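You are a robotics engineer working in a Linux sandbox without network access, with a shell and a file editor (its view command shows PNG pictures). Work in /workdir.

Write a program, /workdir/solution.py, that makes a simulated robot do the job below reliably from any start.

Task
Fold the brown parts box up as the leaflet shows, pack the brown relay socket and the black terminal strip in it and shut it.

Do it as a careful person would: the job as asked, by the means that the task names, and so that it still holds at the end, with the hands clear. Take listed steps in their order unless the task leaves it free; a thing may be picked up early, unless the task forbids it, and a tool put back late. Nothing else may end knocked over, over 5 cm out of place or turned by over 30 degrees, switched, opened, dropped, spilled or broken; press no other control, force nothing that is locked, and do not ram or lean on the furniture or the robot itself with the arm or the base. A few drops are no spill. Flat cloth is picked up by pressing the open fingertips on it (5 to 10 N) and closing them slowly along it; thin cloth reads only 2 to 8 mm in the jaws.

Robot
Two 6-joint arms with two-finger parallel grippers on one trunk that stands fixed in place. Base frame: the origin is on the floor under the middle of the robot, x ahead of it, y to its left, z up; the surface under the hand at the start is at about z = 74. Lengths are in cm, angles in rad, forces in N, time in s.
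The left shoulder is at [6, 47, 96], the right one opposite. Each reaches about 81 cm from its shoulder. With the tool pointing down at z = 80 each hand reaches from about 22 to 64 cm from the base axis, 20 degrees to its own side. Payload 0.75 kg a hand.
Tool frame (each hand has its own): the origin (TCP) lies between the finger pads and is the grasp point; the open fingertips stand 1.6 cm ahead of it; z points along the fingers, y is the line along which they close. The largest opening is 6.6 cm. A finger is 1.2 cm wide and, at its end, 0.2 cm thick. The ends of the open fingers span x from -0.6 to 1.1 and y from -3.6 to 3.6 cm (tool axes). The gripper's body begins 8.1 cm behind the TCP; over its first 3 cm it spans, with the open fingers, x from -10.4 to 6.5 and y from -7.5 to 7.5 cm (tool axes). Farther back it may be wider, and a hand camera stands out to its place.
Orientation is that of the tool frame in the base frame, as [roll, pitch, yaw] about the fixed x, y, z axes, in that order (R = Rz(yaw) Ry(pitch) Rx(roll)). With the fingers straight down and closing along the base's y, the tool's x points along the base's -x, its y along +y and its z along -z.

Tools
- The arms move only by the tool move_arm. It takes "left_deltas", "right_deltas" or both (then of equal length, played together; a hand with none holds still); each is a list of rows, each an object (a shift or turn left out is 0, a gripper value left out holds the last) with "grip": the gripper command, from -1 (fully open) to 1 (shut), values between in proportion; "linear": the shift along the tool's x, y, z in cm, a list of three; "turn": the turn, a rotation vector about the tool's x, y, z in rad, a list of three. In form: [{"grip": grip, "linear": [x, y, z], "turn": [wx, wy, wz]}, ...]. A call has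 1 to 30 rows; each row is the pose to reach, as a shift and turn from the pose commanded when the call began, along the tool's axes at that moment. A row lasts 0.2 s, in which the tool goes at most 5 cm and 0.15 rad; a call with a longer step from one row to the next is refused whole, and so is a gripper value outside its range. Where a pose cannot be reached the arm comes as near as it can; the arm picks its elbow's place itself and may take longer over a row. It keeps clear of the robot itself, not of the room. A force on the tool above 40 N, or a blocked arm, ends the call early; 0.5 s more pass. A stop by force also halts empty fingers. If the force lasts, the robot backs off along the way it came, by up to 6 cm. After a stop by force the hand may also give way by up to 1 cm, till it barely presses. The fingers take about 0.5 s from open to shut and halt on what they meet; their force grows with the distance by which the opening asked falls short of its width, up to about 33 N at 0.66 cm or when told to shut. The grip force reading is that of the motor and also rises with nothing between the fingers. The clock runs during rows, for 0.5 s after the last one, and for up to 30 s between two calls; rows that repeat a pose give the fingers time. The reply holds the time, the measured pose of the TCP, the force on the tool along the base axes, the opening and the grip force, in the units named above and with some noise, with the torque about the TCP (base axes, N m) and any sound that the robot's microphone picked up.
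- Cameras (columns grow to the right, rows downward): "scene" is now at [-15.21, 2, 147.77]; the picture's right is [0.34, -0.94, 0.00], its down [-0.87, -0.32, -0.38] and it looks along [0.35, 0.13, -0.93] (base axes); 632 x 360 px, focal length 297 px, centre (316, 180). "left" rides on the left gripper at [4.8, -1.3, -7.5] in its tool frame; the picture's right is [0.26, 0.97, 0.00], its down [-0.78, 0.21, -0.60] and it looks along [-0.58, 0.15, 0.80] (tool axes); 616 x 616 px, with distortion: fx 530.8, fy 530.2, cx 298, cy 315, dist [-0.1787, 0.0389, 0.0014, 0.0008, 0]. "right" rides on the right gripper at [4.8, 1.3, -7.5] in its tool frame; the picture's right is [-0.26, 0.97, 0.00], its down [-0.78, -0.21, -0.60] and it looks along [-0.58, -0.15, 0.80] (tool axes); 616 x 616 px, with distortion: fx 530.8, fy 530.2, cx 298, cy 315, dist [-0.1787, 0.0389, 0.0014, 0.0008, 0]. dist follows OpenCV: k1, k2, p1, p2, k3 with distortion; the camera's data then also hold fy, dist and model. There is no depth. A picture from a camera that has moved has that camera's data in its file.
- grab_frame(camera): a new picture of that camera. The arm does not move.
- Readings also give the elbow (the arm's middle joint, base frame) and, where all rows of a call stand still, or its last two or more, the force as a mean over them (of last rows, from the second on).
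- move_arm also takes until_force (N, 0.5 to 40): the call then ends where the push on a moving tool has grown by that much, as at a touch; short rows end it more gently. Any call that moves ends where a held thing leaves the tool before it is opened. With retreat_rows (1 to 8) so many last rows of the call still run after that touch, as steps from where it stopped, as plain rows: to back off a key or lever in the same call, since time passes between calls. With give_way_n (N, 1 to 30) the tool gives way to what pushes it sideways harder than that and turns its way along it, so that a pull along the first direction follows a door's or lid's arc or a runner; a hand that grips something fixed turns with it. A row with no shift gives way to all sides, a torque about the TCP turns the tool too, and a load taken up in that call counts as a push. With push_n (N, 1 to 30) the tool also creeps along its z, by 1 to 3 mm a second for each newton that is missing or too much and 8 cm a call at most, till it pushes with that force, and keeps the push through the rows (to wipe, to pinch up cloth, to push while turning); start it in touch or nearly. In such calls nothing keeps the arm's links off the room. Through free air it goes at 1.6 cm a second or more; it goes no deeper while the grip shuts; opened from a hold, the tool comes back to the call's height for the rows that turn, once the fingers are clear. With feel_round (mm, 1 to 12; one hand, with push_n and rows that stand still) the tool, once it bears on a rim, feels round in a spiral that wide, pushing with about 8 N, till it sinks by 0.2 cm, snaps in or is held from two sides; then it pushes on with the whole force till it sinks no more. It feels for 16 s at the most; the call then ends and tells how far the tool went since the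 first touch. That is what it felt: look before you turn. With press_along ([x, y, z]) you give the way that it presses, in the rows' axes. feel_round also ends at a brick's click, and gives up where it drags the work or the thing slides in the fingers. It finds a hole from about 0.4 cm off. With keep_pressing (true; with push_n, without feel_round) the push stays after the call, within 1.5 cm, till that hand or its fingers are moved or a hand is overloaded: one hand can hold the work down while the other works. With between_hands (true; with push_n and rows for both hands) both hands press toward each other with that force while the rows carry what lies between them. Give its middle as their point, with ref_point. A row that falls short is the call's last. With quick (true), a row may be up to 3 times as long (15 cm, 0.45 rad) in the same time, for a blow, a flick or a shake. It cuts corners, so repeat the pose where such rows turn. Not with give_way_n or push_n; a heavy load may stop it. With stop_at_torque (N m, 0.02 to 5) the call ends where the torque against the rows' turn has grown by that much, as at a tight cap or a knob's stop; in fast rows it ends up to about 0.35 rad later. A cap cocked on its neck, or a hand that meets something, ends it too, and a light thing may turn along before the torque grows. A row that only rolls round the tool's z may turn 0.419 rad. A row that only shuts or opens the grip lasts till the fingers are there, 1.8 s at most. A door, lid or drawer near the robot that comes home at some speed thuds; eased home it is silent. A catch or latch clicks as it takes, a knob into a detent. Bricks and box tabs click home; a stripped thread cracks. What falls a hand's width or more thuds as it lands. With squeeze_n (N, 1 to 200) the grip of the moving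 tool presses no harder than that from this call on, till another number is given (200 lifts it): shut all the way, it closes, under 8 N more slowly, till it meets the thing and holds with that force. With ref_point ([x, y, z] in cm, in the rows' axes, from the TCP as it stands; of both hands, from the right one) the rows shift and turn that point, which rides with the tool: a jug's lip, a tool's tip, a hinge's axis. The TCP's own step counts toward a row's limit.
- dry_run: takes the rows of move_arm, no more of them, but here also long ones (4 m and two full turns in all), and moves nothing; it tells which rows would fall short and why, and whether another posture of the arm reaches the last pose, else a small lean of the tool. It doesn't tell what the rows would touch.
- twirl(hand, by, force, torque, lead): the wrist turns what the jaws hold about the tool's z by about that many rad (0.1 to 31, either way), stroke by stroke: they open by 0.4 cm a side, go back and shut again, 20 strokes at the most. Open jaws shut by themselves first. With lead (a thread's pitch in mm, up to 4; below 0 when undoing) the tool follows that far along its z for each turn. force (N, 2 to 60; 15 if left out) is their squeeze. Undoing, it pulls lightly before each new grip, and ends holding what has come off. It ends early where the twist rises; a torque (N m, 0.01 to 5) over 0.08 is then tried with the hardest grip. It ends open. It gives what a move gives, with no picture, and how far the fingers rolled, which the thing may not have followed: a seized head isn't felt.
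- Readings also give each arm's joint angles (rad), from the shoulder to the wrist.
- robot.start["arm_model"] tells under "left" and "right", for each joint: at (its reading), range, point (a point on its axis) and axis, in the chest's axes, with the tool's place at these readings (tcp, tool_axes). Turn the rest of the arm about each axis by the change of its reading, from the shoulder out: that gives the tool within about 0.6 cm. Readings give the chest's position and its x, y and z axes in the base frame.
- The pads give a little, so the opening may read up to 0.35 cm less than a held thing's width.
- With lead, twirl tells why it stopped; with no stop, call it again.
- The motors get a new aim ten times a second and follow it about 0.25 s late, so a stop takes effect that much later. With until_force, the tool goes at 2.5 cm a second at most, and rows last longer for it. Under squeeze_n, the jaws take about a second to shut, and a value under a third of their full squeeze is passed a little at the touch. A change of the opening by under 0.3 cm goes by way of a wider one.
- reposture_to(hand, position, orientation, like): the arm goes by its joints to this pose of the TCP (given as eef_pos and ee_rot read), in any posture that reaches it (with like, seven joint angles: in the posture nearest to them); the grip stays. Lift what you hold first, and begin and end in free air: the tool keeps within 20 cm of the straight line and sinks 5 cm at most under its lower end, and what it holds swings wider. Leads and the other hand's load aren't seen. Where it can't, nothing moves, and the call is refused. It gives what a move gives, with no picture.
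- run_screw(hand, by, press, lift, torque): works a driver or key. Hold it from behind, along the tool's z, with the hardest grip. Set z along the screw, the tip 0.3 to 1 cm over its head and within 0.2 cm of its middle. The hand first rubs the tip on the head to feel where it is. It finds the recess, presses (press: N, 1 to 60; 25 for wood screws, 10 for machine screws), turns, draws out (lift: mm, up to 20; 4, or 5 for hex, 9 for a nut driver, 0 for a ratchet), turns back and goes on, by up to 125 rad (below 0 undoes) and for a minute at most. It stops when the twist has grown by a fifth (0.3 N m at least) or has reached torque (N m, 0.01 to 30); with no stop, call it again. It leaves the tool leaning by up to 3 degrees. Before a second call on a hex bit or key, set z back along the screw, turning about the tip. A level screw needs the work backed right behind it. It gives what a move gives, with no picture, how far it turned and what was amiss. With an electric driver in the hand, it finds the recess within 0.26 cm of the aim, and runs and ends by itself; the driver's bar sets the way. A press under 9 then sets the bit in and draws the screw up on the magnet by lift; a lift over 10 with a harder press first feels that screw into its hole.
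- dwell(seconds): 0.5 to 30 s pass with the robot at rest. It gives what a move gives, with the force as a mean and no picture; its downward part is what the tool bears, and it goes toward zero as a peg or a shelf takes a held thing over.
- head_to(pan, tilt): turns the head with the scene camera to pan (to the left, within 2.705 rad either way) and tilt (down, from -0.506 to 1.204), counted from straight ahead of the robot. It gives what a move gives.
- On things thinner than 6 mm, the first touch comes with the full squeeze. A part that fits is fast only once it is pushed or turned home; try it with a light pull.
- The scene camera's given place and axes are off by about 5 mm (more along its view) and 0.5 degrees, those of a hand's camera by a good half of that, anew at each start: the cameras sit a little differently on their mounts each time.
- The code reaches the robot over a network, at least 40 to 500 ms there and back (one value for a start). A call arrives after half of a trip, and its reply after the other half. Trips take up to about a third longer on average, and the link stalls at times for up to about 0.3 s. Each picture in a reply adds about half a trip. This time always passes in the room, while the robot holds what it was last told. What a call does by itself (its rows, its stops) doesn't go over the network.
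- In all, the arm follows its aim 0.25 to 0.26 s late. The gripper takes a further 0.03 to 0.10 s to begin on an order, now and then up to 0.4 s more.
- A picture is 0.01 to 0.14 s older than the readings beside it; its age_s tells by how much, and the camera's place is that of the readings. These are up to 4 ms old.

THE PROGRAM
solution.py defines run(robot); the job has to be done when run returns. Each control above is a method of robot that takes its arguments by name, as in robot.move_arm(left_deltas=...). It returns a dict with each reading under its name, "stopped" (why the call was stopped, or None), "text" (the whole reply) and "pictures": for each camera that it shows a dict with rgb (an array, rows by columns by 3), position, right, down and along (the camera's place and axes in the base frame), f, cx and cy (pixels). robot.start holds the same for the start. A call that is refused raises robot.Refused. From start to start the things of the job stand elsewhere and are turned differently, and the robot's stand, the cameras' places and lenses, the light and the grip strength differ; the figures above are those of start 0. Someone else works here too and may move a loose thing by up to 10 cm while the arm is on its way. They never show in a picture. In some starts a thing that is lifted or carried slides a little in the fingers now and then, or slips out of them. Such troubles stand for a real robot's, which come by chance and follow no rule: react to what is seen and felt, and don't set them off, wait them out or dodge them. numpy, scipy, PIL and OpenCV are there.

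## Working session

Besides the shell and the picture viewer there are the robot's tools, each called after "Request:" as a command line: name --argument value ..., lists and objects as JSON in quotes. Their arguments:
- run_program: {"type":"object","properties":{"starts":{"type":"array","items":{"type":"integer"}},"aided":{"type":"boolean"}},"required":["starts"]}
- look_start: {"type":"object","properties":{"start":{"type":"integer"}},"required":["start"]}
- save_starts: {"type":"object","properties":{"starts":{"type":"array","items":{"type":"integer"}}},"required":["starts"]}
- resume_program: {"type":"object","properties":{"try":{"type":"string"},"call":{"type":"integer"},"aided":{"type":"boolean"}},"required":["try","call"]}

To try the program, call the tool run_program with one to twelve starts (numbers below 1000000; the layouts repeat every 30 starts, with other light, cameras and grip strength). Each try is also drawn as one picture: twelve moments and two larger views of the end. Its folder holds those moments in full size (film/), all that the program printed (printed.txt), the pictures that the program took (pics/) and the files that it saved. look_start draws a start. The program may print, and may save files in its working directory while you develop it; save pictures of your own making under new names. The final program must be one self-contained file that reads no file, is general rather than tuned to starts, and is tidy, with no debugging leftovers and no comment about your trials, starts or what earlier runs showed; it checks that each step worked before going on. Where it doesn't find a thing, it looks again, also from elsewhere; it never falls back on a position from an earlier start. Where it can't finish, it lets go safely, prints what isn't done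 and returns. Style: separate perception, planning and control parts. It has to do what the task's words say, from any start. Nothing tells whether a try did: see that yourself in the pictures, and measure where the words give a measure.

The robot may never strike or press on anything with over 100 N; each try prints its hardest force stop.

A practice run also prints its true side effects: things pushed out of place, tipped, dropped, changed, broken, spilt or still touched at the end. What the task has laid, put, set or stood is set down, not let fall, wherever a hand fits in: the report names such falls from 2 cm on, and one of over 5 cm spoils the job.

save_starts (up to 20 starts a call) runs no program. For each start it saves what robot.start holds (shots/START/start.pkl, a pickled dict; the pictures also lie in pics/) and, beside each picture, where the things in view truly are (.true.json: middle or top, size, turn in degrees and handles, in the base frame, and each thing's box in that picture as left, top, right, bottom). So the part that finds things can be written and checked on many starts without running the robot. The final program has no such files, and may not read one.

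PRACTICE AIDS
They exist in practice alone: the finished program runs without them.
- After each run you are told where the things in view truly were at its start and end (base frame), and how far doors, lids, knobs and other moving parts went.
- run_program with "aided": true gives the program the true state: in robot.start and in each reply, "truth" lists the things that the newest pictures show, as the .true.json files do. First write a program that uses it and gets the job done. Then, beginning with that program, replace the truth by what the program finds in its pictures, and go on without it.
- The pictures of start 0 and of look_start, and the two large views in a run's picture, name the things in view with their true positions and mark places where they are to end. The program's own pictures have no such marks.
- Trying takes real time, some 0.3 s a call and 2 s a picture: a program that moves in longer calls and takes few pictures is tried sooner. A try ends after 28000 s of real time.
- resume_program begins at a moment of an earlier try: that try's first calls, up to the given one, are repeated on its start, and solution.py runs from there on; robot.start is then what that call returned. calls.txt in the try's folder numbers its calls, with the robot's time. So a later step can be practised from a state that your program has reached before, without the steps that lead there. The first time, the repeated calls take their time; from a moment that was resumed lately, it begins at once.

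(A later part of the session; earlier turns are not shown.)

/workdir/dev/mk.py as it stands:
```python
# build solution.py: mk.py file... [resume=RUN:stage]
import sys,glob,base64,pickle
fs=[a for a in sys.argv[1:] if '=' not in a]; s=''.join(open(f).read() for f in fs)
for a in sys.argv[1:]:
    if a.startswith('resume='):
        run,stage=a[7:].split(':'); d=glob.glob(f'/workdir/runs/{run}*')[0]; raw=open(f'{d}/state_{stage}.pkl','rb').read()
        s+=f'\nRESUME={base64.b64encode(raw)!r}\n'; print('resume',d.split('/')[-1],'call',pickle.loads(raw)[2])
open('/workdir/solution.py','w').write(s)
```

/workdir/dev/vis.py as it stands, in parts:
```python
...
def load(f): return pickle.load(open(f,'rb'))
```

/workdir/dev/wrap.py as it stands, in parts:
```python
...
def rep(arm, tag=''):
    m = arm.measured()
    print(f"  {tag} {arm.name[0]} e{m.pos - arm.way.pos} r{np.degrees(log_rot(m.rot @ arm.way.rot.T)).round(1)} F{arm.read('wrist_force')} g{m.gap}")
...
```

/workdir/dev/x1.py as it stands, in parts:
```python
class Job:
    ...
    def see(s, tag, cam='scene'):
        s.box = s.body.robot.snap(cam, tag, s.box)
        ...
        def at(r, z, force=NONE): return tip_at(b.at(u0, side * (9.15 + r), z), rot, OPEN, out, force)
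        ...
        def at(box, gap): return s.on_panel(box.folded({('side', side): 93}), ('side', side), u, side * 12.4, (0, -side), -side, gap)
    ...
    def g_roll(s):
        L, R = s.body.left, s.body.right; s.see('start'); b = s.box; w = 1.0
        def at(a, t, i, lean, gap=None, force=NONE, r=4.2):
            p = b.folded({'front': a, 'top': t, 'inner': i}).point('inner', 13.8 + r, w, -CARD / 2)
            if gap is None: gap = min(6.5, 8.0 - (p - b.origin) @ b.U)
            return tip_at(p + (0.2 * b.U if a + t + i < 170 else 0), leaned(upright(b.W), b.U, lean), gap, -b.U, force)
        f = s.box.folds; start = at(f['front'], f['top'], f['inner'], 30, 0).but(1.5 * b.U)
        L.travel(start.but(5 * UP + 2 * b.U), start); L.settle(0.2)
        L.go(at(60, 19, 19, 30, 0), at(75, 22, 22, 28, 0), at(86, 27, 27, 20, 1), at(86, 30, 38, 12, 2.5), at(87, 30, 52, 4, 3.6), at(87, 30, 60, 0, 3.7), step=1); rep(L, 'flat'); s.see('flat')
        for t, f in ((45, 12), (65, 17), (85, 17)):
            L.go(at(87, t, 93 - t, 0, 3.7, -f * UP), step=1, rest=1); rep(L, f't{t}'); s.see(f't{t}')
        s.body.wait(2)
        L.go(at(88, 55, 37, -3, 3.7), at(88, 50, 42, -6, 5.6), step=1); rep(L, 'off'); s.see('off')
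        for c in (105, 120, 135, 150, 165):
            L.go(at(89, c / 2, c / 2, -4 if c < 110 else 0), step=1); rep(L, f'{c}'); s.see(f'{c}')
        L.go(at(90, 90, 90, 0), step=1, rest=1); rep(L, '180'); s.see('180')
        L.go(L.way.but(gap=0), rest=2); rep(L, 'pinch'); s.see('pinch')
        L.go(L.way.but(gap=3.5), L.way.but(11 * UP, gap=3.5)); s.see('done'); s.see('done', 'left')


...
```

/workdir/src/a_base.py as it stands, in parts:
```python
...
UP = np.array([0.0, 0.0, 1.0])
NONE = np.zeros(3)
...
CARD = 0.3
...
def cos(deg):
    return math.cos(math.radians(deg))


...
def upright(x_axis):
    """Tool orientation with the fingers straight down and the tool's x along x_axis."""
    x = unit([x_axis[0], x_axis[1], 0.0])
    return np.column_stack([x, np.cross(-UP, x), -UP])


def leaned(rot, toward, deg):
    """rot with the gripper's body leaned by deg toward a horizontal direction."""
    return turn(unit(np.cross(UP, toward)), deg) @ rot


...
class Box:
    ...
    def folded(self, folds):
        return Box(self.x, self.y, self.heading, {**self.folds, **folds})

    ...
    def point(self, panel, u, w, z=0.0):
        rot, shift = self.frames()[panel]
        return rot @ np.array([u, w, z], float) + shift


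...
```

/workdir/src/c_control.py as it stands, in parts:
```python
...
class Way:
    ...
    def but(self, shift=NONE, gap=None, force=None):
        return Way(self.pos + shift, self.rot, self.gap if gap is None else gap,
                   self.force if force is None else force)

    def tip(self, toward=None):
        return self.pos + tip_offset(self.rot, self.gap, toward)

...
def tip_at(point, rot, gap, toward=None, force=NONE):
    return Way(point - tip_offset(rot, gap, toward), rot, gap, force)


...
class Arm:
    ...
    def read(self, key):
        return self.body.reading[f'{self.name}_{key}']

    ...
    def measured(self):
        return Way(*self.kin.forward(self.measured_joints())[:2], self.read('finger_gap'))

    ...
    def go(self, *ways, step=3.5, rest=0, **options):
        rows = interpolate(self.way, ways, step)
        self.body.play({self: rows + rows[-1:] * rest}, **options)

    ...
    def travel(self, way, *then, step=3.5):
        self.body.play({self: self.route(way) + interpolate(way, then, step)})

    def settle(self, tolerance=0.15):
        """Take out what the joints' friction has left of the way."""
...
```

View /workdir/tmp/s.png

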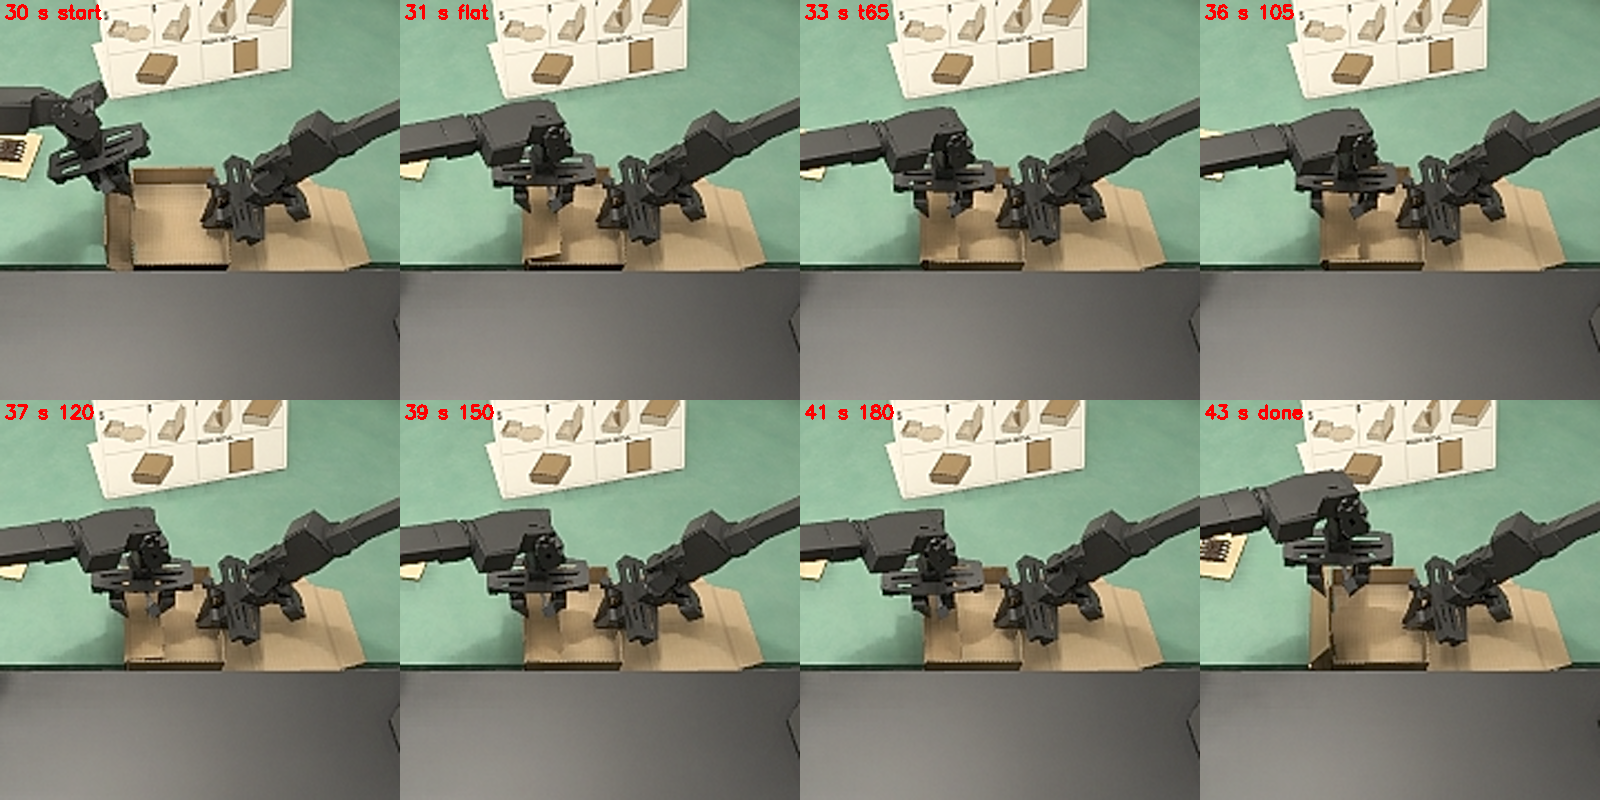

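```bash
cd /workdir; python3 - <<'E'
s=open('dev/x1.py').read()
i=s.index("        L.go(at(60, 19, 19, 30, 0)"); j=s.index("        L.go(at(90, 90, 90, 0), step=1, rest=1)")
s=s[:i]+'''        L.go(at(60, 35, 12, 30, 0), at(75, 40, 14, 28, 0), at(86, 45, 16, 20, 1), at(88, 55, 20, 10, 3.5), at(89, 65, 25, 0, 6.5), step=1); rep(L, 'flat'); s.see('flat')
        for t, i, g in ((78, 27, 6.5), (85, 35, 6.0), (90, 45, None), (90, 60, None), (90, 75, None)):
            L.go(at(90, t, i, 0, g), step=1); rep(L, f'{t+i}'); s.see(f'{t+i}')
'''+s[j:]
open('dev/x1.py','w').write(s)
E
python3 dev/mk.py src/a_base.py src/c_control.py dev/wrap.py dev/x1.py resume=036:g_roll
```

```text
resume 036_start24 call 161
```

Request:
resume_program --try "036_start24" --call 161 --aided true

```text
start 24: the program ran to its end; ended at 324 s after 21 calls; force stops 0; side effects: lot box is still touched; picture: runs/038_start24/film.png
truly, at the start (base frame, cm): brown parts box middle [39.2, -4.7, 74.1], turned -178.0 degrees; brown relay socket middle [46.5, 21.1, 75.9], turned 173.0 degrees; brown parts box inside top [39.2, -4.9, 74.3], turned -178.0 degrees; black terminal strip middle [49.0, 31.2, 75.9], turned -112.0 degrees; brown parts box inner wall middle [38.6, 11.8, 74.1], turned to -0.0 degrees (shut 90.0, open 0.0); brown parts box wall top middle [38.7, 8.8, 74.1], turned to -0.0 degrees (shut 90.0, open 0.0); order board middle [47.7, 26.5, 74.5], turned 168.0 degrees; brown parts box front wall middle [38.9, 5.7, 74.1], turned to -0.0 degrees (shut 90.0, open 0.0); brown parts box right side middle [27.3, -5.1, 74.1], turned to -0.0 degrees (shut 90.0, open 0.0); brown parts box back wall middle [39.6, -15.1, 74.1], turned to -0.0 degrees (shut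 90.0, open 0.0); brown parts box right front ear middle [27.0, 5.1, 74.1], turned to -0.0 degrees (shut 90.0, open 0.0); brown parts box right back ear middle [27.7, -15.4, 74.1], turned to 0.0 degrees (shut 90.0, open 0.0); brown parts box left front ear middle [50.8, 6.0, 74.1], turned to -0.0 degrees (shut 90.0, open 0.0); brown parts box left side middle [51.2, -4.3, 74.1], turned to -0.0 degrees (shut 90.0, open 0.0); brown parts box left back ear middle [51.5, -14.5, 74.1], turned to 0.0 degrees (shut 90.0, open 0.0); brown parts box lid middle [40.0, -25.0, 74.1], turned to 0.0 degrees (shut 90.0, open 0.0)
truly, at the end (base frame, cm): brown parts box middle [30.2, -9.7, 74.1], turned -180.0 degrees; brown relay socket middle [46.5, 21.1, 75.9], turned 173.0 degrees; brown parts box inside top [30.2, -9.8, 74.3], turned -180.0 degrees; brown parts box back wall middle [30.3, -20.1, 74.2], turned to 0.3 degrees (shut 90.0, open 0.0); brown parts box right back ear middle [24.0, -17.3, 76.9], turned to 83.8 degrees (shut 90.0, open 0.0); brown parts box inner wall middle [30.2, -0.9, 80.9], turned to 35.5 degrees (shut 90.0, open 0.0); brown parts box wall top middle [30.2, 1.3, 78.8], turned to 53.2 degrees (shut 90.0, open 0.0); brown parts box left side middle [39.3, -9.6, 76.9], turned to 91.1 degrees (shut 90.0, open 0.0); brown parts box right side middle [21.1, -9.7, 76.9], turned to 90.1 degrees (shut 90.0, open 0.0); brown parts box front wall middle [30.2, -0.3, 76.3], turned to 51.8 degrees (shut 90.0, open 0.0); brown parts box lid middle [30.3, -30.0, 74.2], turned to -0.3 degrees (shut 90.0, open 0.0); brown parts box lid flap middle [30.3, -39.4, 74.2], turned to 0.0 degrees (shut 90.0, open 0.0); order board middle [47.7, 26.5, 74.5], turned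 168.0 degrees; box leaflet middle [75.2, -16.6, 87.3], turned -77.0 degrees
truly, parts that move: brown parts box inner wall turns from 90 (shut) to 0 (open) degrees: -0 at the start, -0 to 67.5 on the way, 35.5 at the end; brown parts box wall top turns from 90 (shut) to 0 (open) degrees: -0 at the start, -0 to 98 on the way, 53.2 at the end; brown parts box front wall turns from 90 (shut) to 0 (open) degrees: -0 at the start, -0 to 90.4 on the way, 51.8 at the end; brown parts box right side turns from 90 (shut) to 0 (open) degrees: -0 at the start, -0 to 90.1 on the way, 90.1 at the end; brown parts box back wall turns from 90 (shut) to 0 (open) degrees: -0 at the start, -0 to 0.3 on the way, 0.3 at the end; brown parts box right front ear turns from 90 (shut) to 0 (open) degrees: -0 at the start, -0 to 90 on the way, 87.4 at the end; brown parts box right back ear turns from 90 (shut) to 0 (open) degrees: 0 at the start, 0 to 83.9 on the way, 83.8 at the end; brown parts box left front ear turns from 90 (shut) to 0 (open) degrees: -0 at the start, -0 to 92.7 on the way, 89.4 at the end
== g_roll call 161 t0
#30 t0 start: (30.2,-9.7,90) fr=48 to=28 in=12 sN=86 eNf=86 eNb=84 sF=92 eFf=93 eFb=83
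  flat l e[ 0.19 -0.16  0.47] r[-0.7 -0.2  0.2] F[-3.1, 5.5, 2.8] g6.46
#31 t312 flat: (30.2,-9.7,90) fr=80 to=66 in=26 sN=86 eNf=88 eNb=84 sF=92 eFf=93 eFb=83
  105 l e[ 0.17 -0.17  0.33] r[-0.5 -0.3  0.4] F[-0.5, 1.8, 4.6] g6.47
#32 t313 105: (30.2,-9.7,90) fr=80 to=77 in=30 sN=88 eNf=89 eNb=84 sF=92 eFf=93 eFb=83
  120 l e[ 0.15 -0.38  0.53] r[-0.8 -0.5  0.4] F[1.0, -0.3, 6.1] g6.0
#33 t315 120: (30.2,-9.7,90) fr=81 to=80 in=36 sN=90 eNf=89 eNb=84 sF=92 eFf=93 eFb=83
  135 l e[ 0.13 -0.21  0.32] r[-0.3 -0.4  0.1] F[-3.0, 6.4, 3.4] g4.08
#34 t316 135: (30.2,-9.7,90) fr=90 to=93 in=34 sN=90 eNf=90 eNb=84 sF=91 eFf=93 eFb=83
  150 l e[ 0.2  -0.2   0.42] r[-0.6 -0.4  0.2] F[-0.1, -0.6, 2.4] g3.55
#35 t318 150: (30.2,-9.7,90) fr=90 to=98 in=44 sN=90 eNf=90 eNb=84 sF=91 eFf=92 eFb=83
  165 l e[ 0.21 -0.33  0.8 ] r[-0.6 -0.5 -0.1] F[3.7, -5.1, 3.6] g2.35
#36 t319 165: (30.2,-9.7,90) fr=90 to=98 in=56 sN=90 eNf=90 eNb=84 sF=91 eFf=92 eFb=83
  180 l e[ 0.19 -0.55  1.03] r[-1.5 -0.7 -0.1] F[2.7, -7.3, 2.6] g1.86
#37 t320 180: (30.2,-9.7,90) fr=89 to=94 in=67 sN=90 eNf=90 eNb=84 sF=91 eFf=90 eFb=83
  pinch l e[ 0.19 -0.54  1.03] r[-1.5 -0.7 -0.1] F[1.1, -3.0, 1.6] g1.88
#38 t321 pinch: (30.2,-9.7,90) fr=89 to=94 in=68 sN=90 eNf=90 eNb=84 sF=91 eFf=90 eFb=83
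#39 t324 done: (30.2,-9.7,90) fr=52 to=53 in=36 sN=90 eNf=87 eNb=84 sF=91 eFf=89 eFb=83
#40 t324 done: (30.2,-9.7,90) fr=52 to=53 in=36 sN=90 eNb=84 sF=91
== end call 182 t324
```

```bash
cd /workdir; cat dev/vis.py; cat dev/cal3.py; cat dev/x2.py; python3 - <<'E'
import json
for t in json.load(open('shots/24/pics/000_scene.true.json'))['things']:
    print({k:v for k,v in t.items() if k not in ('box',)})
E
```

```text
import numpy as np, cv2, pickle, json
def project(P,X):
    X=np.asarray(X,float)-np.array(P['position'])
    x=X@np.array(P['right']); y=X@np.array(P['down']); z=X@np.array(P['along'])
    x=x/z;y=y/z
    if 'dist' in P:
        k1,k2,p1,p2,k3=P['dist']; r2=x*x+y*y; d=1+k1*r2+k2*r2*r2+k3*r2**3
        x,y=x*d+2*p1*x*y+p2*(r2+2*x*x),y*d+p1*(r2+2*y*y)+2*p2*x*y
    return np.stack([P['cx']+P['f']*x,P['cy']+P.get('fy',P['f'])*y],-1)
def ortho(P,x0,x1,y0,y1,z=74.3,s=20):
    xs=np.arange(x1,x0,-1/s); ys=np.arange(y1,y0,-1/s)
    X,Y=np.meshgrid(xs,ys,indexing='ij')
    uv=project(P,np.stack([X,Y,X*0+z],-1)).astype(np.float32)
    return cv2.remap(P['rgb'],uv[...,0],uv[...,1],cv2.INTER_CUBIC)
def load(f): return pickle.load(open(f,'rb'))
import sys,glob,pickle
exec(open('/workdir/src/a_base.py').read())
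np.set_printoptions(precision=2,suppress=True,linewidth=200)
rotv=exp_rot; Rz=lambda a:rodrigues(UP,a)
exec(open('/workdir/dev/fit0.py').read())
exec(open('/workdir/dev/cal1.py').read().split('out={}')[0].split('exec(open(\'/workdir/dev/fit0.py\').read())')[1])
out=pickle.load(open('/workdir/tmp/cal.pkl','rb'))
X,N,S=outline(0.5,H)
def edges(P,C,c,R):
    rgb=cv2.GaussianBlur(P['rgb'].astype(np.float32),(0,0),0.7); F=rgb[...,0]-rgb[...,1]; Ch=F/(rgb[...,0]+rgb[...,1]+10); V=rgb.max(2)
    X3=np.c_[X,np.zeros(len(X))]@R.T+[c[0],c[1],74.3]; N3=np.c_[N,np.zeros(len(N))]@R.T
    face=((C[0]-X3)*N3).sum(1)>0; Y=X3.copy(); Y[:,2]-=0.3*face
    uv=project(P,Y,C); t=project(P,Y+0.05*np.cross([0,0,1],N3),C)-uv; t/=np.linalg.norm(t,axis=1)[:,None]+1e-9
    n=np.c_[t[:,1],-t[:,0]]; n*=np.sign(((project(P,Y+0.05*N3,C)-uv)*n).sum(1))[:,None]
    s=np.arange(-7,7.1,0.5); pts=uv[:,None]+s[None,:,None]*n[:,None]; f=bil(F,pts); ch=bil(Ch,pts)
    a,b=f[:,:4].mean(1),f[:,-4:].mean(1); ok=np.isfinite(f).all(1)&(ch[:,-4:].mean(1)<-0.07)&(a>0)&(bil(V,uv-12*n)>55)
    a=np.where(face,np.minimum(a,f[:,8:12].mean(1)).clip(0),a)
    d=s[0]-.25+0.5*np.clip((f-b[:,None])/(a-b+1e-6)[:,None],0,1).sum(1); ok&=(np.abs(d)<3.5)&(S<len(H)-6)
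    return np.flatnonzero(ok),face[ok],(uv+d[:,None]*n)[ok],n[ok]
OB=[];ST=[]
for si,(d,V) in enumerate(out.items()):
    st=pickle.load(open(f"/workdir/shots/{d.split('start')[1]}/start.pkl",'rb')); T=pickle.load(open(d+'/p020.pkl','rb'))['all']
    a=np.array(T['brown parts box inner wall']['centre'][:2])-T['brown parts box lid']['centre'][:2]; hd=np.arctan2(a[1],a[0]); c=T['brown parts box']['centre']; ST.append((c,hd))
    for h,rd,P,C,C0,n in V:
        K=Kinematics(st['arm_model'][h],np.array([0,0,96.])); p=np.array(rd[h+'_eef_pos']);R=Rotation.from_euler('xyz',rd[h+'_ee_rot']).as_matrix()
        q=K.inverse(p,R,np.array(rd[h+'_joint angles'])[JOINTS])[0]; _,_,ax,pt=K.chain(q)
        # gravity torque (N m): forearm 0.9 kg mid, hand 0.9 kg, upper arm 0.8
        ms=[((pt[1]+pt[2])/2,.8,1),((pt[2]+pt[4])/2,.9,2),((pt[4]*.6+p*.4),.9,5)]
        tau=np.array([sum(m*9.8*np.cross((x-pt[j])/100,-UP)@ax[j] for x,m,k in ms if k>=j) for j in range(6)])
        OB.append(dict(s=si,a=2*si+(h=='left'),K=K,q=q,tau=tau,P=P,cp=R.T@(C0[0]-p),cR=R.T@C0[1],e=edges(P,C,c,Rz(hd)),p=p,R=R))
segs=sorted(set(S[S<len(H)-6])); NS=len(H)
def unpack(x): return x[:78].reshape(6,13),x[78:84],x[84:84+2*NS].reshape(NS,2),x[84+2*NS:]
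tt=np.zeros(len(X))
for k in segs: m=S==k; a=np.array(H[k]); b=np.array(H[k+1]); tt[m]=((np.c_[X[m,0],np.abs(X[m,1])]-a)@(b-a))/((b-a)@(b-a))
def cam(o,A,sag):
    x=A[o['a']]; p1,R1,_=o['K'].forward(o['q']+np.radians(x[:6]+sag*o['tau']))
    return p1+R1@(o['cp']+x[6:9]),R1@exp_rot(np.radians(x[9:12]))@o['cR']
def res(x,parts=False):
    A,sag,dl,bx=unpack(x); r=[]; XX=X+N*(dl[S,0]+dl[S,1]*(2*tt-1))[:,None]
    for o in OB:
        c,hd=ST[o['s']]; i,face,tg,n=o['e']; b=bx[3*o['s']:3*o['s']+3]
        Y=np.c_[XX[i],-0.3*face]@Rz(hd+np.radians(b[2])).T+[c[0]+b[0],c[1]+b[1],74.3]
        k=1+A[o['a'],12]/100; P=dict(o['P'],f=o['P']['f']*k,fy=o['P']['fy']*k)
        r.append(((project(P,Y,cam(o,A,sag))-tg)*n).sum(1))
    if parts: return r
    w=8
    return np.r_[np.concatenate(r),w*(A/([3]*6+[.25]*3+[.3]*3+[.3])).ravel(),w*sag/SAG,w*dl.ravel()/0.15,w*bx/np.tile([.04,.04,.15],3)]
for SAG in(1e-4,2):
    x=np.zeros(84+2*NS+9); x=least_squares(res,x,loss='linear',max_nfev=6).x; x=least_squares(lambda x:(lambda r:np.r_[np.tanh(r[:-len(x)]/6)*6,r[-len(x):]])(res(x)),x,max_nfev=8).x
    A,sag,dl,bx=unpack(x); print(A,'\nsag',sag,'bx',bx); r=res(x,True); print(np.array([np.sqrt((v**2).mean()) for v in r]).round(1))
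for k in segs: print(H[k],H[k+1],dl[k],end='; ')
print(np.array([o['tau'] for o in OB[:19]]).T)


def run(robot):
    spy = Spy(robot); body = Body(spy); L, R = body.left, body.right; b = spy.true_box()
    spy.head_to(pan=0, tilt=0.9)
    L.go(Way([30, 35, 100], upright([0, 1, 0]), OPEN))
    def view(arm, target, dist, rot, tag):
        cam = np.array([4.8, 1.3 if arm is R else -1.3, -7.5]); look = rot @ np.array([-0.58, -0.15 if arm is R else 0.15, 0.8])
        way = Way(target - dist * look - rot @ cam, rot, OPEN)
        if arm.solve(interpolate(arm.way, [way], 3.5)) is None or way.tip()[2] < 78: print('!! skip', tag); return
        arm.go(way); spy.snap(arm.name, tag, b)
    X = upright(b.U); U, W = b.U, b.W
    for i, (t, d, rot) in enumerate([((-12, 0), 32, X), ((-12, 0), 32, leaned(X, -U, -20)), ((-12, 5), 24, X), ((-12, -6), 22, leaned(X, W, 20)), ((-12, 8), 22, leaned(X, -W, 35)),
                          ((-14, 9), 17, X), ((-14, -9), 17, leaned(X, -U, 8)), ((-22, 0), 30, upright(U + W)), ((-14, 0), 30, upright(W)), ((0, 0), 30, leaned(upright(W), -U, 15)), ((-12, 0), 32, X)]):
        view(R, b.at(*t, 0), d, rot, f'r{i}')
    R.go(Way([32, -35, 98], X, OPEN))
    for i, (t, d, rot) in enumerate([((4, 0), 32, X), ((4, 0), 30, leaned(X, U, 20)), ((0, 0), 34, leaned(X, U, 35)), ((10, 8), 20, X), ((10, -8), 20, leaned(X, U, 10)),
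                          ((10, 0), 28, upright(U + W)), ((10, 0), 28, upright(W)), ((10, 3), 19, leaned(upright(W), U, 15)), ((4, 0), 32, X)]):
        view(L, b.at(*t, 0), d, rot, f'l{i}')
    L.go(Way([30, 35, 100], upright([0, 1, 0]), OPEN)); spy.snap('scene', 'scene', b)
{'name': 'brown parts box', 'centre': [39.2, -4.7, 74.1], 'size': [18.3, 15.3, 0.3], 'yaw': -178.0, 'tilt': 0, 'foot_top_z': [74.0, 74.3]}
{'name': 'brown relay socket', 'centre': [46.5, 21.1, 75.9], 'size': [4.7, 5.4, 1.8], 'yaw': 173.0, 'tilt': 0, 'foot_top_z': [75.0, 76.7]}
{'name': 'brown parts box inside', 'top': [39.2, -4.9, 74.3], 'size': [15.6, 11.6], 'yaw': -178.0}
{'name': 'black terminal strip', 'centre': [49.0, 31.2, 75.9], 'size': [5.0, 3.5, 1.8], 'yaw': -112.0, 'tilt': 0, 'foot_top_z': [75.0, 76.8]}
{'name': 'brown parts box inner wall', 'centre': [38.6, 11.8, 74.1], 'handles': [[38.6, 13.7, 74.1]], 'moves': 'turns', 'axis': [1.0, 0.04, 0.0], 'pivot': [38.7, 9.1, 74.1], 'now': -0.0, 'shut_open': [90.0, 0.0]}
{'name': 'brown parts box wall top', 'centre': [38.7, 8.8, 74.1], 'moves': 'turns', 'axis': [1.0, 0.04, 0.0], 'pivot': [38.8, 8.4, 74.1], 'now': -0.0, 'shut_open': [90.0, 0.0]}
{'name': 'order board', 'centre': [47.7, 26.5, 74.5], 'size': [11.0, 21.0, 1.0], 'yaw': 168.0, 'tilt': 0, 'foot_top_z': [74.0, 75.0]}
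{'name': 'brown parts box front wall', 'centre': [38.9, 5.7, 74.1], 'moves': 'turns', 'axis': [1.0, 0.04, 0.0], 'pivot': [39.0, 2.9, 74.1], 'now': -0.0, 'shut_open': [90.0, 0.0]}
{'name': 'brown parts box right side', 'centre': [27.3, -5.1, 74.1], 'moves': 'turns', 'axis': [-0.04, 1.0, 0.0], 'pivot': [30.1, -5.0, 74.1], 'now': -0.0, 'shut_open': [90.0, 0.0]}
{'name': 'brown parts box back wall', 'centre': [39.6, -15.1, 74.1], 'moves': 'turns', 'axis': [-1.0, -0.04, 0.0], 'pivot': [39.5, -12.4, 74.1], 'now': -0.0, 'shut_open': [90.0, 0.0]}
{'name': 'brown parts box right front ear', 'centre': [27.0, 5.1, 74.1], 'handles': [[27.3, 7.4, 74.1]], 'moves': 'turns', 'axis': [1.0, 0.04, 0.0], 'pivot': [27.0, 2.2, 74.1], 'now': -0.0, 'shut_open': [90.0, 0.0]}
{'name': 'brown parts box right back ear', 'centre': [27.7, -15.4, 74.1], 'handles': [[28.2, -17.6, 74.1]], 'moves': 'turns', 'axis': [-1.0, -0.04, 0.0], 'pivot': [27.5, -12.5, 74.1], 'now': 0.0, 'shut_open': [90.0, 0.0]}
{'name': 'brown parts box left front ear', 'centre': [50.8, 6.0, 74.1], 'handles': [[49.6, 8.2, 74.1]], 'moves': 'turns', 'axis': [1.0, 0.04, 0.0], 'pivot': [50.9, 3.0, 74.1], 'now': -0.0, 'shut_open': [90.0, 0.0]}
{'name': 'brown parts box left side', 'centre': [51.2, -4.3, 74.1], 'moves': 'turns', 'axis': [0.04, -1.0, 0.0], 'pivot': [48.4, -4.4, 74.1], 'now': -0.0, 'shut_open': [90.0, 0.0]}
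{'name': 'brown parts box left back ear', 'centre': [51.5, -14.5, 74.1], 'handles': [[50.5, -16.8, 74.1]], 'moves': 'turns', 'axis': [-1.0, -0.04, 0.0], 'pivot': [51.5, -11.6, 74.1], 'now': 0.0, 'shut_open': [90.0, 0.0]}
{'name': 'brown parts box lid', 'centre': [40.0, -25.0, 74.1], 'moves': 'turns', 'axis': [-1.0, -0.04, 0.0], 'pivot': [39.7, -17.9, 74.1], 'now': 0.0, 'shut_open': [90.0, 0.0]}
```

```bash
cd /workdir; python3 dev/show.py 038 34 36 38 39 40; python3 - <<'E'
import pickle,glob
for k in (36,37,38):
    D=pickle.load(open(f'/workdir/runs/038_start24/p{k:03d}.pkl','rb')); print(D['read']['text'][:900] if k==38 else D['read']['left_finger_force'])
    for t in D['truth']:
        if any(n in t['name'] for n in('front wall','wall top','inner')): print(t['name'],t['centre'],t.get('now'),t.get('size'))
E
```

```text
4.0
brown parts box inner wall [30.2, -3.9, 77.1] 56.2 None
brown parts box wall top [30.2, -2.4, 79.6] 98.0 None
brown parts box front wall [30.2, -2.1, 76.9] 90.4 None
26.5
brown parts box inner wall [30.2, -3.5, 77.1] 67.0 None
brown parts box wall top [30.2, -2.3, 79.6] 94.2 None
brown parts box front wall [30.2, -2.0, 76.9] 88.9 None
t: 321.0
left_eef_pos: [29.93, -2.02, 78.15]
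left_ee_rot: [-3.135, -0.017, 3.128]
left_wrist_force: [1.1, -3.0, 1.6]
left_mean force: [1.11, -3.77, 1.29]
left_torque: [-0.41, -0.02, 0.09]
left_finger_gap: 1.88
left_finger_force: 25.9
left_joint angles: [1.11, 0.894, 0.0, 1.091, 0.021, 1.159, 1.087]
left_elbow: [18.12, 22.62, 110.24]
right_eef_pos: [29.88, -14.95, 75.94]
right_ee_rot: [-3.14, -0.503, 1.625]
right_wrist_force: [-2.6, -3.5, 18.7]
right_mean force: [-1.54, -3.67, 18.88]
right_torque: [-0.02, -0.01, 0.02]
right_finger_gap: 0.89
right_finger_force: 0.2
right_joint angles: [0.744, 0.476, 0.0, 2.175, 1.208, 0.41, 1.147]
right_elbow: [20.0, -34.0, 119.91]
left joints allow a turn about the tool's z of: [4.014, -1.92]
chest position: [-0.01, -0.0, 96.01]
chest axes: [[1.0, 0.0, 0.0002], [0.0, 1.0, 0.0], [-0.0002, 0.0, 1.0]]
head pan, tilt: [0.0, 0.901]
brown parts box inner wall [30.2, -3.5, 77.1] 67.5 None
brown parts box wall top [30.2, -2.3, 79.6] 93.9 None
brown parts box front wall [30.2, -2.0, 76.9] 88.9 None
```

View /workdir/tmp/s.png

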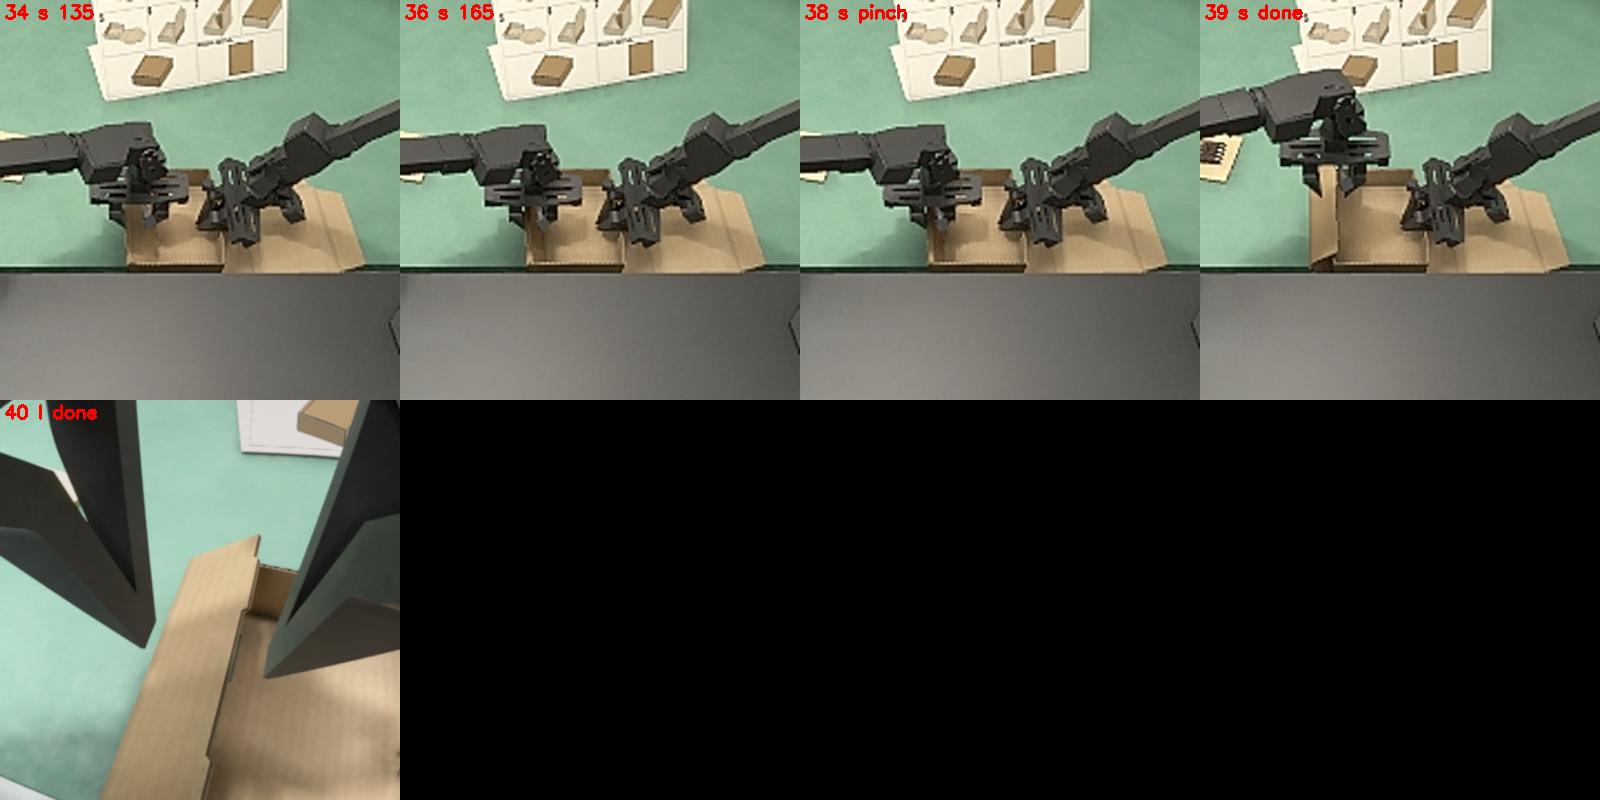

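```bash
cd /workdir; python3 - <<'E'
s=open('dev/x1.py').read()
i=s.index("        L.go(at(60, 35, 12, 30, 0)"); j=s.index("        L.go(L.way.but(gap=3.5), L.way.but(11 * UP")
s=s[:i]+'''        L.go(at(60, 35, 12, 30, 0), at(75, 40, 14, 28, 0), at(86, 45, 16, 20, 1), at(88, 55, 20, 10, 3.5), at(89, 65, 25, 0, 6.5), at(90, 78, 27, 0, 6.5), at(90, 85, 35, 0, 6), 
             at(90, 90, 45, 0, r=4.6), at(90, 90, 55, 0, r=5), at(90, 90, 65, 0, r=5), step=1); rep(L, '155'); s.see('155')
        h = (L.measured().tip() - b.origin)[2]; print('h', h)
        def pinch(gap, up=0, lean=0, force=NONE): return tip_at(b.at(7.85, w, h + up), leaned(upright(b.W), b.U, lean), gap, b.U, force)
        L.go(pinch(2.3), pinch(1.9, 0.1), pinch(1.4, 0.2), step=1); L.go(L.way.but(gap=0), rest=3); rep(L, f'pinch {L.read("finger_force")}'); s.see('pinch')
        for up, lean in ((0.7, 0), (0.7, 6), (0.7, -6), (0.3, 0)):
            if L.measured().gap < 1.1: break
            L.go(pinch(1.4, up, lean).but(gap=0), rest=3); rep(L, f'pinch {L.read("finger_force")}'); s.see(f'pinch {up} {lean}')
'''+s[j:]
open('dev/x1.py','w').write(s)
E
python3 dev/mk.py src/a_base.py src/c_control.py dev/wrap.py dev/x1.py resume=036:g_roll
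```

```text
resume 036_start24 call 161
```

Request:
resume_program --try "036_start24" --call 161 --aided true

```text
start 24: the program ran to its end; ended at 322 s after 12 calls; force stops 0; side effects: lot box is still touched; picture: runs/039_start24/film.png
truly, at the start (base frame, cm): brown parts box middle [39.2, -4.7, 74.1], turned -178.0 degrees; brown relay socket middle [46.5, 21.1, 75.9], turned 173.0 degrees; brown parts box inside top [39.2, -4.9, 74.3], turned -178.0 degrees; black terminal strip middle [49.0, 31.2, 75.9], turned -112.0 degrees; brown parts box inner wall middle [38.6, 11.8, 74.1], turned to -0.0 degrees (shut 90.0, open 0.0); brown parts box wall top middle [38.7, 8.8, 74.1], turned to -0.0 degrees (shut 90.0, open 0.0); order board middle [47.7, 26.5, 74.5], turned 168.0 degrees; brown parts box front wall middle [38.9, 5.7, 74.1], turned to -0.0 degrees (shut 90.0, open 0.0); brown parts box right side middle [27.3, -5.1, 74.1], turned to -0.0 degrees (shut 90.0, open 0.0); brown parts box back wall middle [39.6, -15.1, 74.1], turned to -0.0 degrees (shut 90.0, open 0.0); brown parts box right front ear middle [27.0, 5.1, 74.1], turned to -0.0 degrees (shut 90.0, open 0.0); brown parts box right back ear middle [27.7, -15.4, 74.1], turned to 0.0 degrees (shut 90.0, open 0.0); brown parts box left front ear middle [50.8, 6.0, 74.1], turned to -0.0 degrees (shut 90.0, open 0.0); brown parts box left side middle [51.2, -4.3, 74.1], turned to -0.0 degrees (shut 90.0, open 0.0); brown parts box left back ear middle [51.5, -14.5, 74.1], turned to 0.0 degrees (shut 90.0, open 0.0); brown parts box lid middle [40.0, -25.0, 74.1], turned to 0.0 degrees (shut 90.0, open 0.0)
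truly, at the end (base frame, cm): brown parts box middle [30.2, -9.7, 74.1], turned -180.0 degrees; brown relay socket middle [46.5, 21.1, 75.9], turned 173.0 degrees; brown parts box inside top [30.2, -9.9, 74.3], turned -180.0 degrees; brown parts box back wall middle [30.3, -20.1, 74.2], turned to 0.4 degrees (shut 90.0, open 0.0); brown parts box right back ear middle [23.9, -17.4, 77.1], turned to 83.8 degrees (shut 90.0, open 0.0); brown parts box inner wall middle [30.1, 1.6, 81.8], turned to 11.5 degrees (shut 90.0, open 0.0); brown parts box wall top middle [30.1, 1.5, 78.8], turned to 27.3 degrees (shut 90.0, open 0.0); brown parts box left side middle [39.3, -9.6, 76.9], turned to 91.8 degrees (shut 90.0, open 0.0); brown parts box right side middle [20.9, -9.8, 76.9], turned to 86.4 degrees (shut 90.0, open 0.0); brown parts box front wall middle [30.1, -0.3, 76.3], turned to 50.9 degrees (shut 90.0, open 0.0); brown parts box right front ear middle [23.8, -2.3, 77.1], turned to 87.3 degrees (shut 90.0, open 0.0); brown parts box left front ear middle [36.3, -2.5, 76.8], turned to 92.7 degrees (shut 90.0, open 0.0); brown parts box lid middle [30.4, -30.0, 74.2], turned to -0.4 degrees (shut 90.0, open 0.0); brown parts box lid flap middle [30.4, -39.5, 74.2], turned to 0.0 degrees (shut 90.0, open 0.0); order board middle [47.7, 26.5, 74.5], turned 168.0 degrees; box leaflet middle [75.2, -16.6, 87.3], turned -77.0 degrees
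truly, parts that move: brown parts box inner wall turns from 90 (shut) to 0 (open) degrees: -0 at the start, -0 to 20.9 on the way, 11.5 at the end; brown parts box wall top turns from 90 (shut) to 0 (open) degrees: -0 at the start, -0 to 36.7 on the way, 27.3 at the end; brown parts box front wall turns from 90 (shut) to 0 (open) degrees: -0 at the start, -0 to 84.3 on the way, 50.9 at the end; brown parts box right side turns from 90 (shut) to 0 (open) degrees: -0 at the start, -0 to 86.4 on the way, 86.4 at the end; brown parts box back wall turns from 90 (shut) to 0 (open) degrees: -0 at the start, -0 to 0.4 on the way, 0.4 at the end; brown parts box right front ear turns from 90 (shut) to 0 (open) degrees: -0 at the start, -0 to 88.9 on the way, 87.3 at the end; brown parts box right back ear turns from 90 (shut) to 0 (open) degrees: 0 at the start, 0 to 83.9 on the way, 83.8 at the end; brown parts box left front ear turns from 90 (shut) to 0 (open) degrees: -0 at the start, -0 to 92.7 on the way, 92.7 at the end
== g_roll call 161 t0
#30 t0 start: (30.2,-9.7,90) fr=48 to=28 in=12 sN=86 eNf=86 eNb=84 sF=92 eFf=93 eFb=83
  155 l e[ 0.35  0.02 -0.09] r[ 0.1 -0.3  0.1] F[2.0, -5.5, 0.1] g3.24
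#31 t314 155: (30.2,-9.7,90) fr=83 to=37 in=15 sN=86 eNf=89 eNb=84 sF=92 eFf=93 eFb=83
h 1.0907702280837555
  pinch 28.4 l e[0.26 0.11 0.64] r[-0.   0.2 -0.3] F[0.4, -1.5, 5.9] g1.83
#32 t317 pinch: (30.2,-9.7,90) fr=82 to=20 in=17 sN=86 eNf=89 eNb=84 sF=92 eFf=93 eFb=83
  pinch 21.7 l e[0.22 0.52 0.68] r[ 1.   0.5 -0.6] F[-1.2, 6.1, 7.3] g0.71
#33 t319 pinch 0.7 0: (30.2,-9.7,90) fr=84 to=13 in=9 sN=86 eNf=89 eNb=84 sF=92 eFf=93 eFb=83
#34 t322 done: (30.2,-9.7,90) fr=51 to=27 in=12 sN=86 eNf=87 eNb=84 sF=92 eFf=93 eFb=83
#35 t322 done: (30.2,-9.7,90) fr=51 to=27 in=12 sN=86 eNf=87 eNb=84 sF=92 eFf=93
== end call 173 t322
```

```bash
cd /workdir; python3 - <<'E'
s=open('dev/x1.py').read()
i=s.index("        def at(a, t, i, lean, gap=None"); j=s.index("        h = (L.measured().tip()")
s=s[:i]+'''        def at(a, t, i, r, lean, gap=None):
            p = b.folded({'front': a, 'top': t, 'inner': i}).point('inner', 13.8 + r, w, -CARD / 2)
            if gap is None: gap = min(6.5, (7.9 - (p - b.origin) @ b.U) / cos(lean))
            return tip_at(p, leaned(upright(b.W), b.U, lean), gap, -b.U)
        f = s.box.folds; start = at(f['front'], f['top'], f['inner'], 3, 30, 6.5).but(1.5 * b.U)
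        L.travel(start.but(5 * UP + 2 * b.U), start); L.settle(0.2)
        L.go(at(60, 35, 12, 3, 30, 6.5), at(75, 42, 15, 3, 30, 6.5), at(86, 50, 18, 3.1, 32, 6.5), at(88, 55, 20, 3.3, 32, 6), at(90, 60, 22, 3.5, 32), step=1); rep(L, 'flat'); s.see('flat')
        L.go(at(90, 75, 28, 3.8, 25), at(90, 85, 35, 4, 17), step=0.7); rep(L, '120'); s.see('120')
        L.go(at(90, 90, 45, 4.2, 9), at(90, 90, 55, 4.4, 3), at(90, 90, 65, 4.5, 0), step=0.5); rep(L, '155'); s.see('155')
'''+s[j:]
open('dev/x1.py','w').write(s)
E
python3 dev/mk.py src/a_base.py src/c_control.py dev/wrap.py dev/x1.py resume=036:g_roll
```

```text
resume 036_start24 call 161
```

Request:
resume_program --try "036_start24" --call 161 --aided true

```text
start 24: the program ran to its end; ended at 328 s after 22 calls; force stops 0; side effects: lot box is still touched; picture: runs/040_start24/film.png
truly, at the start (base frame, cm): brown parts box middle [39.2, -4.7, 74.1], turned -178.0 degrees; brown relay socket middle [46.5, 21.1, 75.9], turned 173.0 degrees; brown parts box inside top [39.2, -4.9, 74.3], turned -178.0 degrees; black terminal strip middle [49.0, 31.2, 75.9], turned -112.0 degrees; brown parts box inner wall middle [38.6, 11.8, 74.1], turned to -0.0 degrees (shut 90.0, open 0.0); brown parts box wall top middle [38.7, 8.8, 74.1], turned to -0.0 degrees (shut 90.0, open 0.0); order board middle [47.7, 26.5, 74.5], turned 168.0 degrees; brown parts box front wall middle [38.9, 5.7, 74.1], turned to -0.0 degrees (shut 90.0, open 0.0); brown parts box right side middle [27.3, -5.1, 74.1], turned to -0.0 degrees (shut 90.0, open 0.0); brown parts box back wall middle [39.6, -15.1, 74.1], turned to -0.0 degrees (shut 90.0, open 0.0); brown parts box right front ear middle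 [27.0, 5.1, 74.1], turned to -0.0 degrees (shut 90.0, open 0.0); brown parts box right back ear middle [27.7, -15.4, 74.1], turned to 0.0 degrees (shut 90.0, open 0.0); brown parts box left front ear middle [50.8, 6.0, 74.1], turned to -0.0 degrees (shut 90.0, open 0.0); brown parts box left side middle [51.2, -4.3, 74.1], turned to -0.0 degrees (shut 90.0, open 0.0); brown parts box left back ear middle [51.5, -14.5, 74.1], turned to 0.0 degrees (shut 90.0, open 0.0); brown parts box lid middle [40.0, -25.0, 74.1], turned to 0.0 degrees (shut 90.0, open 0.0)
truly, at the end (base frame, cm): brown parts box middle [29.9, -9.7, 74.1], turned -179.0 degrees; brown relay socket middle [46.5, 21.1, 75.9], turned 173.0 degrees; brown parts box inside top [29.9, -9.8, 74.3], turned -179.0 degrees; black terminal strip middle [49.0, 31.2, 75.9], turned -112.0 degrees; brown parts box back wall middle [30.0, -20.1, 74.1], turned to 0.1 degrees (shut 90.0, open 0.0); brown parts box left back ear middle [36.1, -17.3, 76.8], turned to 83.0 degrees (shut 90.0, open 0.0); brown parts box right back ear middle [23.8, -17.4, 76.9], turned to 83.8 degrees (shut 90.0, open 0.0); brown parts box wall top middle [29.8, -2.3, 79.8], turned to 69.6 degrees (shut 90.0, open 0.0); brown parts box left side middle [39.0, -9.5, 76.9], turned to 91.3 degrees (shut 90.0, open 0.0); brown parts box right side middle [20.7, -9.8, 76.9], turned to 90.3 degrees (shut 90.0, open 0.0); brown parts box inner wall middle [29.8, -2.7, 77.2], turned to 108.5 degrees (shut 90.0, open 0.0); brown parts box front wall middle [29.8, -2.0, 76.9], turned to 89.8 degrees (shut 90.0, open 0.0); brown parts box lid middle [30.2, -30.0, 74.2], turned to -0.1 degrees (shut 90.0, open 0.0); brown parts box lid flap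 middle [30.3, -39.4, 74.2], turned to 0.0 degrees (shut 90.0, open 0.0); order board middle [47.7, 26.5, 74.5], turned 168.0 degrees; box leaflet middle [75.2, -16.6, 87.3], turned -77.0 degrees
truly, parts that move: brown parts box inner wall turns from 90 (shut) to 0 (open) degrees: -0 at the start, -0 to 110 on the way, 108.5 at the end; brown parts box wall top turns from 90 (shut) to 0 (open) degrees: -0 at the start, -0 to 97.1 on the way, 69.6 at the end; brown parts box front wall turns from 90 (shut) to 0 (open) degrees: -0 at the start, -0 to 90.6 on the way, 89.8 at the end; brown parts box right side turns from 90 (shut) to 0 (open) degrees: -0 at the start, -0 to 90.3 on the way, 90.3 at the end; brown parts box back wall turns from 90 (shut) to 0 (open) degrees: -0 at the start, -0 to 2.1 on the way, 0.1 at the end; brown parts box right front ear turns from 90 (shut) to 0 (open) degrees: -0 at the start, -0 to 93.9 on the way, 89.6 at the end; brown parts box right back ear turns from 90 (shut) to 0 (open) degrees: 0 at the start, 0 to 83.9 on the way, 83.8 at the end; brown parts box left front ear turns from 90 (shut) to 0 (open) degrees: -0 at the start, -0 to 92.8 on the way, 89.6 at the end
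== g_roll call 161 t0
#30 t0 start: (30.2,-9.7,90) fr=48 to=28 in=12 sN=86 eNf=86 eNb=84 sF=92 eFf=93 eFb=83
  flat l e[0.17 0.18 0.01] r[0.  0.  0.1] F[-3.4, 7.3, 4.3] g5.02
#31 t311 flat: (30.2,-9.7,90) fr=91 to=56 in=23 sN=86 eNf=93 eNb=84 sF=92 eFf=93 eFb=83
  120 l e[ 0.32 -0.12  0.62] r[-0.6 -0.4  0.4] F[-1.7, 5.0, 4.2] g4.68
#32 t313 120: (30.2,-9.7,90) fr=90 to=74 in=36 sN=88 eNf=94 eNb=84 sF=91 eFf=93 eFb=83
  >>[168] stopped in row 4 (left hand): the held thing left the tool; the commanded pose is now the measured one
  155 l e[ 0.39 -0.08  0.56] r[-0.7 -0.4  0.3] F[-2.2, 5.8, 6.4] g3.0
#33 t318 155: (30.2,-9.7,90) fr=89 to=97 in=52 sN=90 eNf=90 eNb=84 sF=91 eFf=90 eFb=83
h 2.1971161296009
  pinch 33.1 l e[ 0.3  -0.21  0.09] r[-0.8 -0.4  0.2] F[1.8, -5.1, -3.1] g1.59
#34 t322 pinch: (30.1,-9.7,90,tilt1) fr=89 to=81 in=87 sN=90 eNf=90 eNb=84 sF=91 eFf=90 eFb=83
  pinch 26.9 l e[ 0.24 -0.11 -0.11] r[-0.6 -0.1  0.2] F[0.7, -4.6, -4.9] g1.32
#35 t323 pinch 0.7 0: (30.1,-9.7,90,tilt2) fr=89 to=74 in=98 ba=2 sN=90 eNf=90 eNb=84 sF=91 eFf=90 eFb=83
  pinch 31.7 l e[ 0.01  0.14 -0.64] r[ 0.4 -0.   0.3] F[3.7, -9.6, -8.0] g0.91
#36 t325 pinch 0.7 6: (29.9,-9.7,91) fr=90 to=70 in=110 sN=90 eNf=90 eNb=84 sF=91 eFf=90 eFb=83
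#37 t328 done: (29.9,-9.7,91) fr=90 to=70 in=108 sN=90 eNf=90 eNb=84 sF=91 eFf=90 eFb=83
#38 t328 done: (29.9,-9.7,91) fr=90 to=70 in=108 sN=90 eNb=84 sF=91 eFb=83
== end call 183 t328
```

```bash
cd /workdir; python3 dev/show.py 040 37 38; grep -n -i "click\|sound" runs/040_start24/calls.txt | head; python3 - <<'E'
import pickle,glob
for k in (34,35,36,37):
    D=pickle.load(open(f'/workdir/runs/040_start24/p{k:03d}.pkl','rb')); print(list(D['read'].keys()) if k==36 else '', [l for l in D['read']['text'].split('\n') if not l.startswith(('left','right','chest','head'))])
E
```

```text
 ['t: 321.6']
 ['t: 323.1']
['stopped', 'text', 't', 'left_eef_pos', 'left_ee_rot', 'left_wrist_force', 'left_mean force', 'left_torque', 'left_finger_gap', 'left_finger_force', 'left_joint angles', 'left_elbow', 'right_eef_pos', 'right_ee_rot', 'right_wrist_force', 'right_mean force', 'right_torque', 'right_finger_gap', 'right_finger_force', 'right_joint angles', 'right_elbow', "left joints allow a turn about the tool's z of", 'chest position', 'chest axes', 'head pan, tilt'] ['t: 324.7']
 ['t: 327.9']
```

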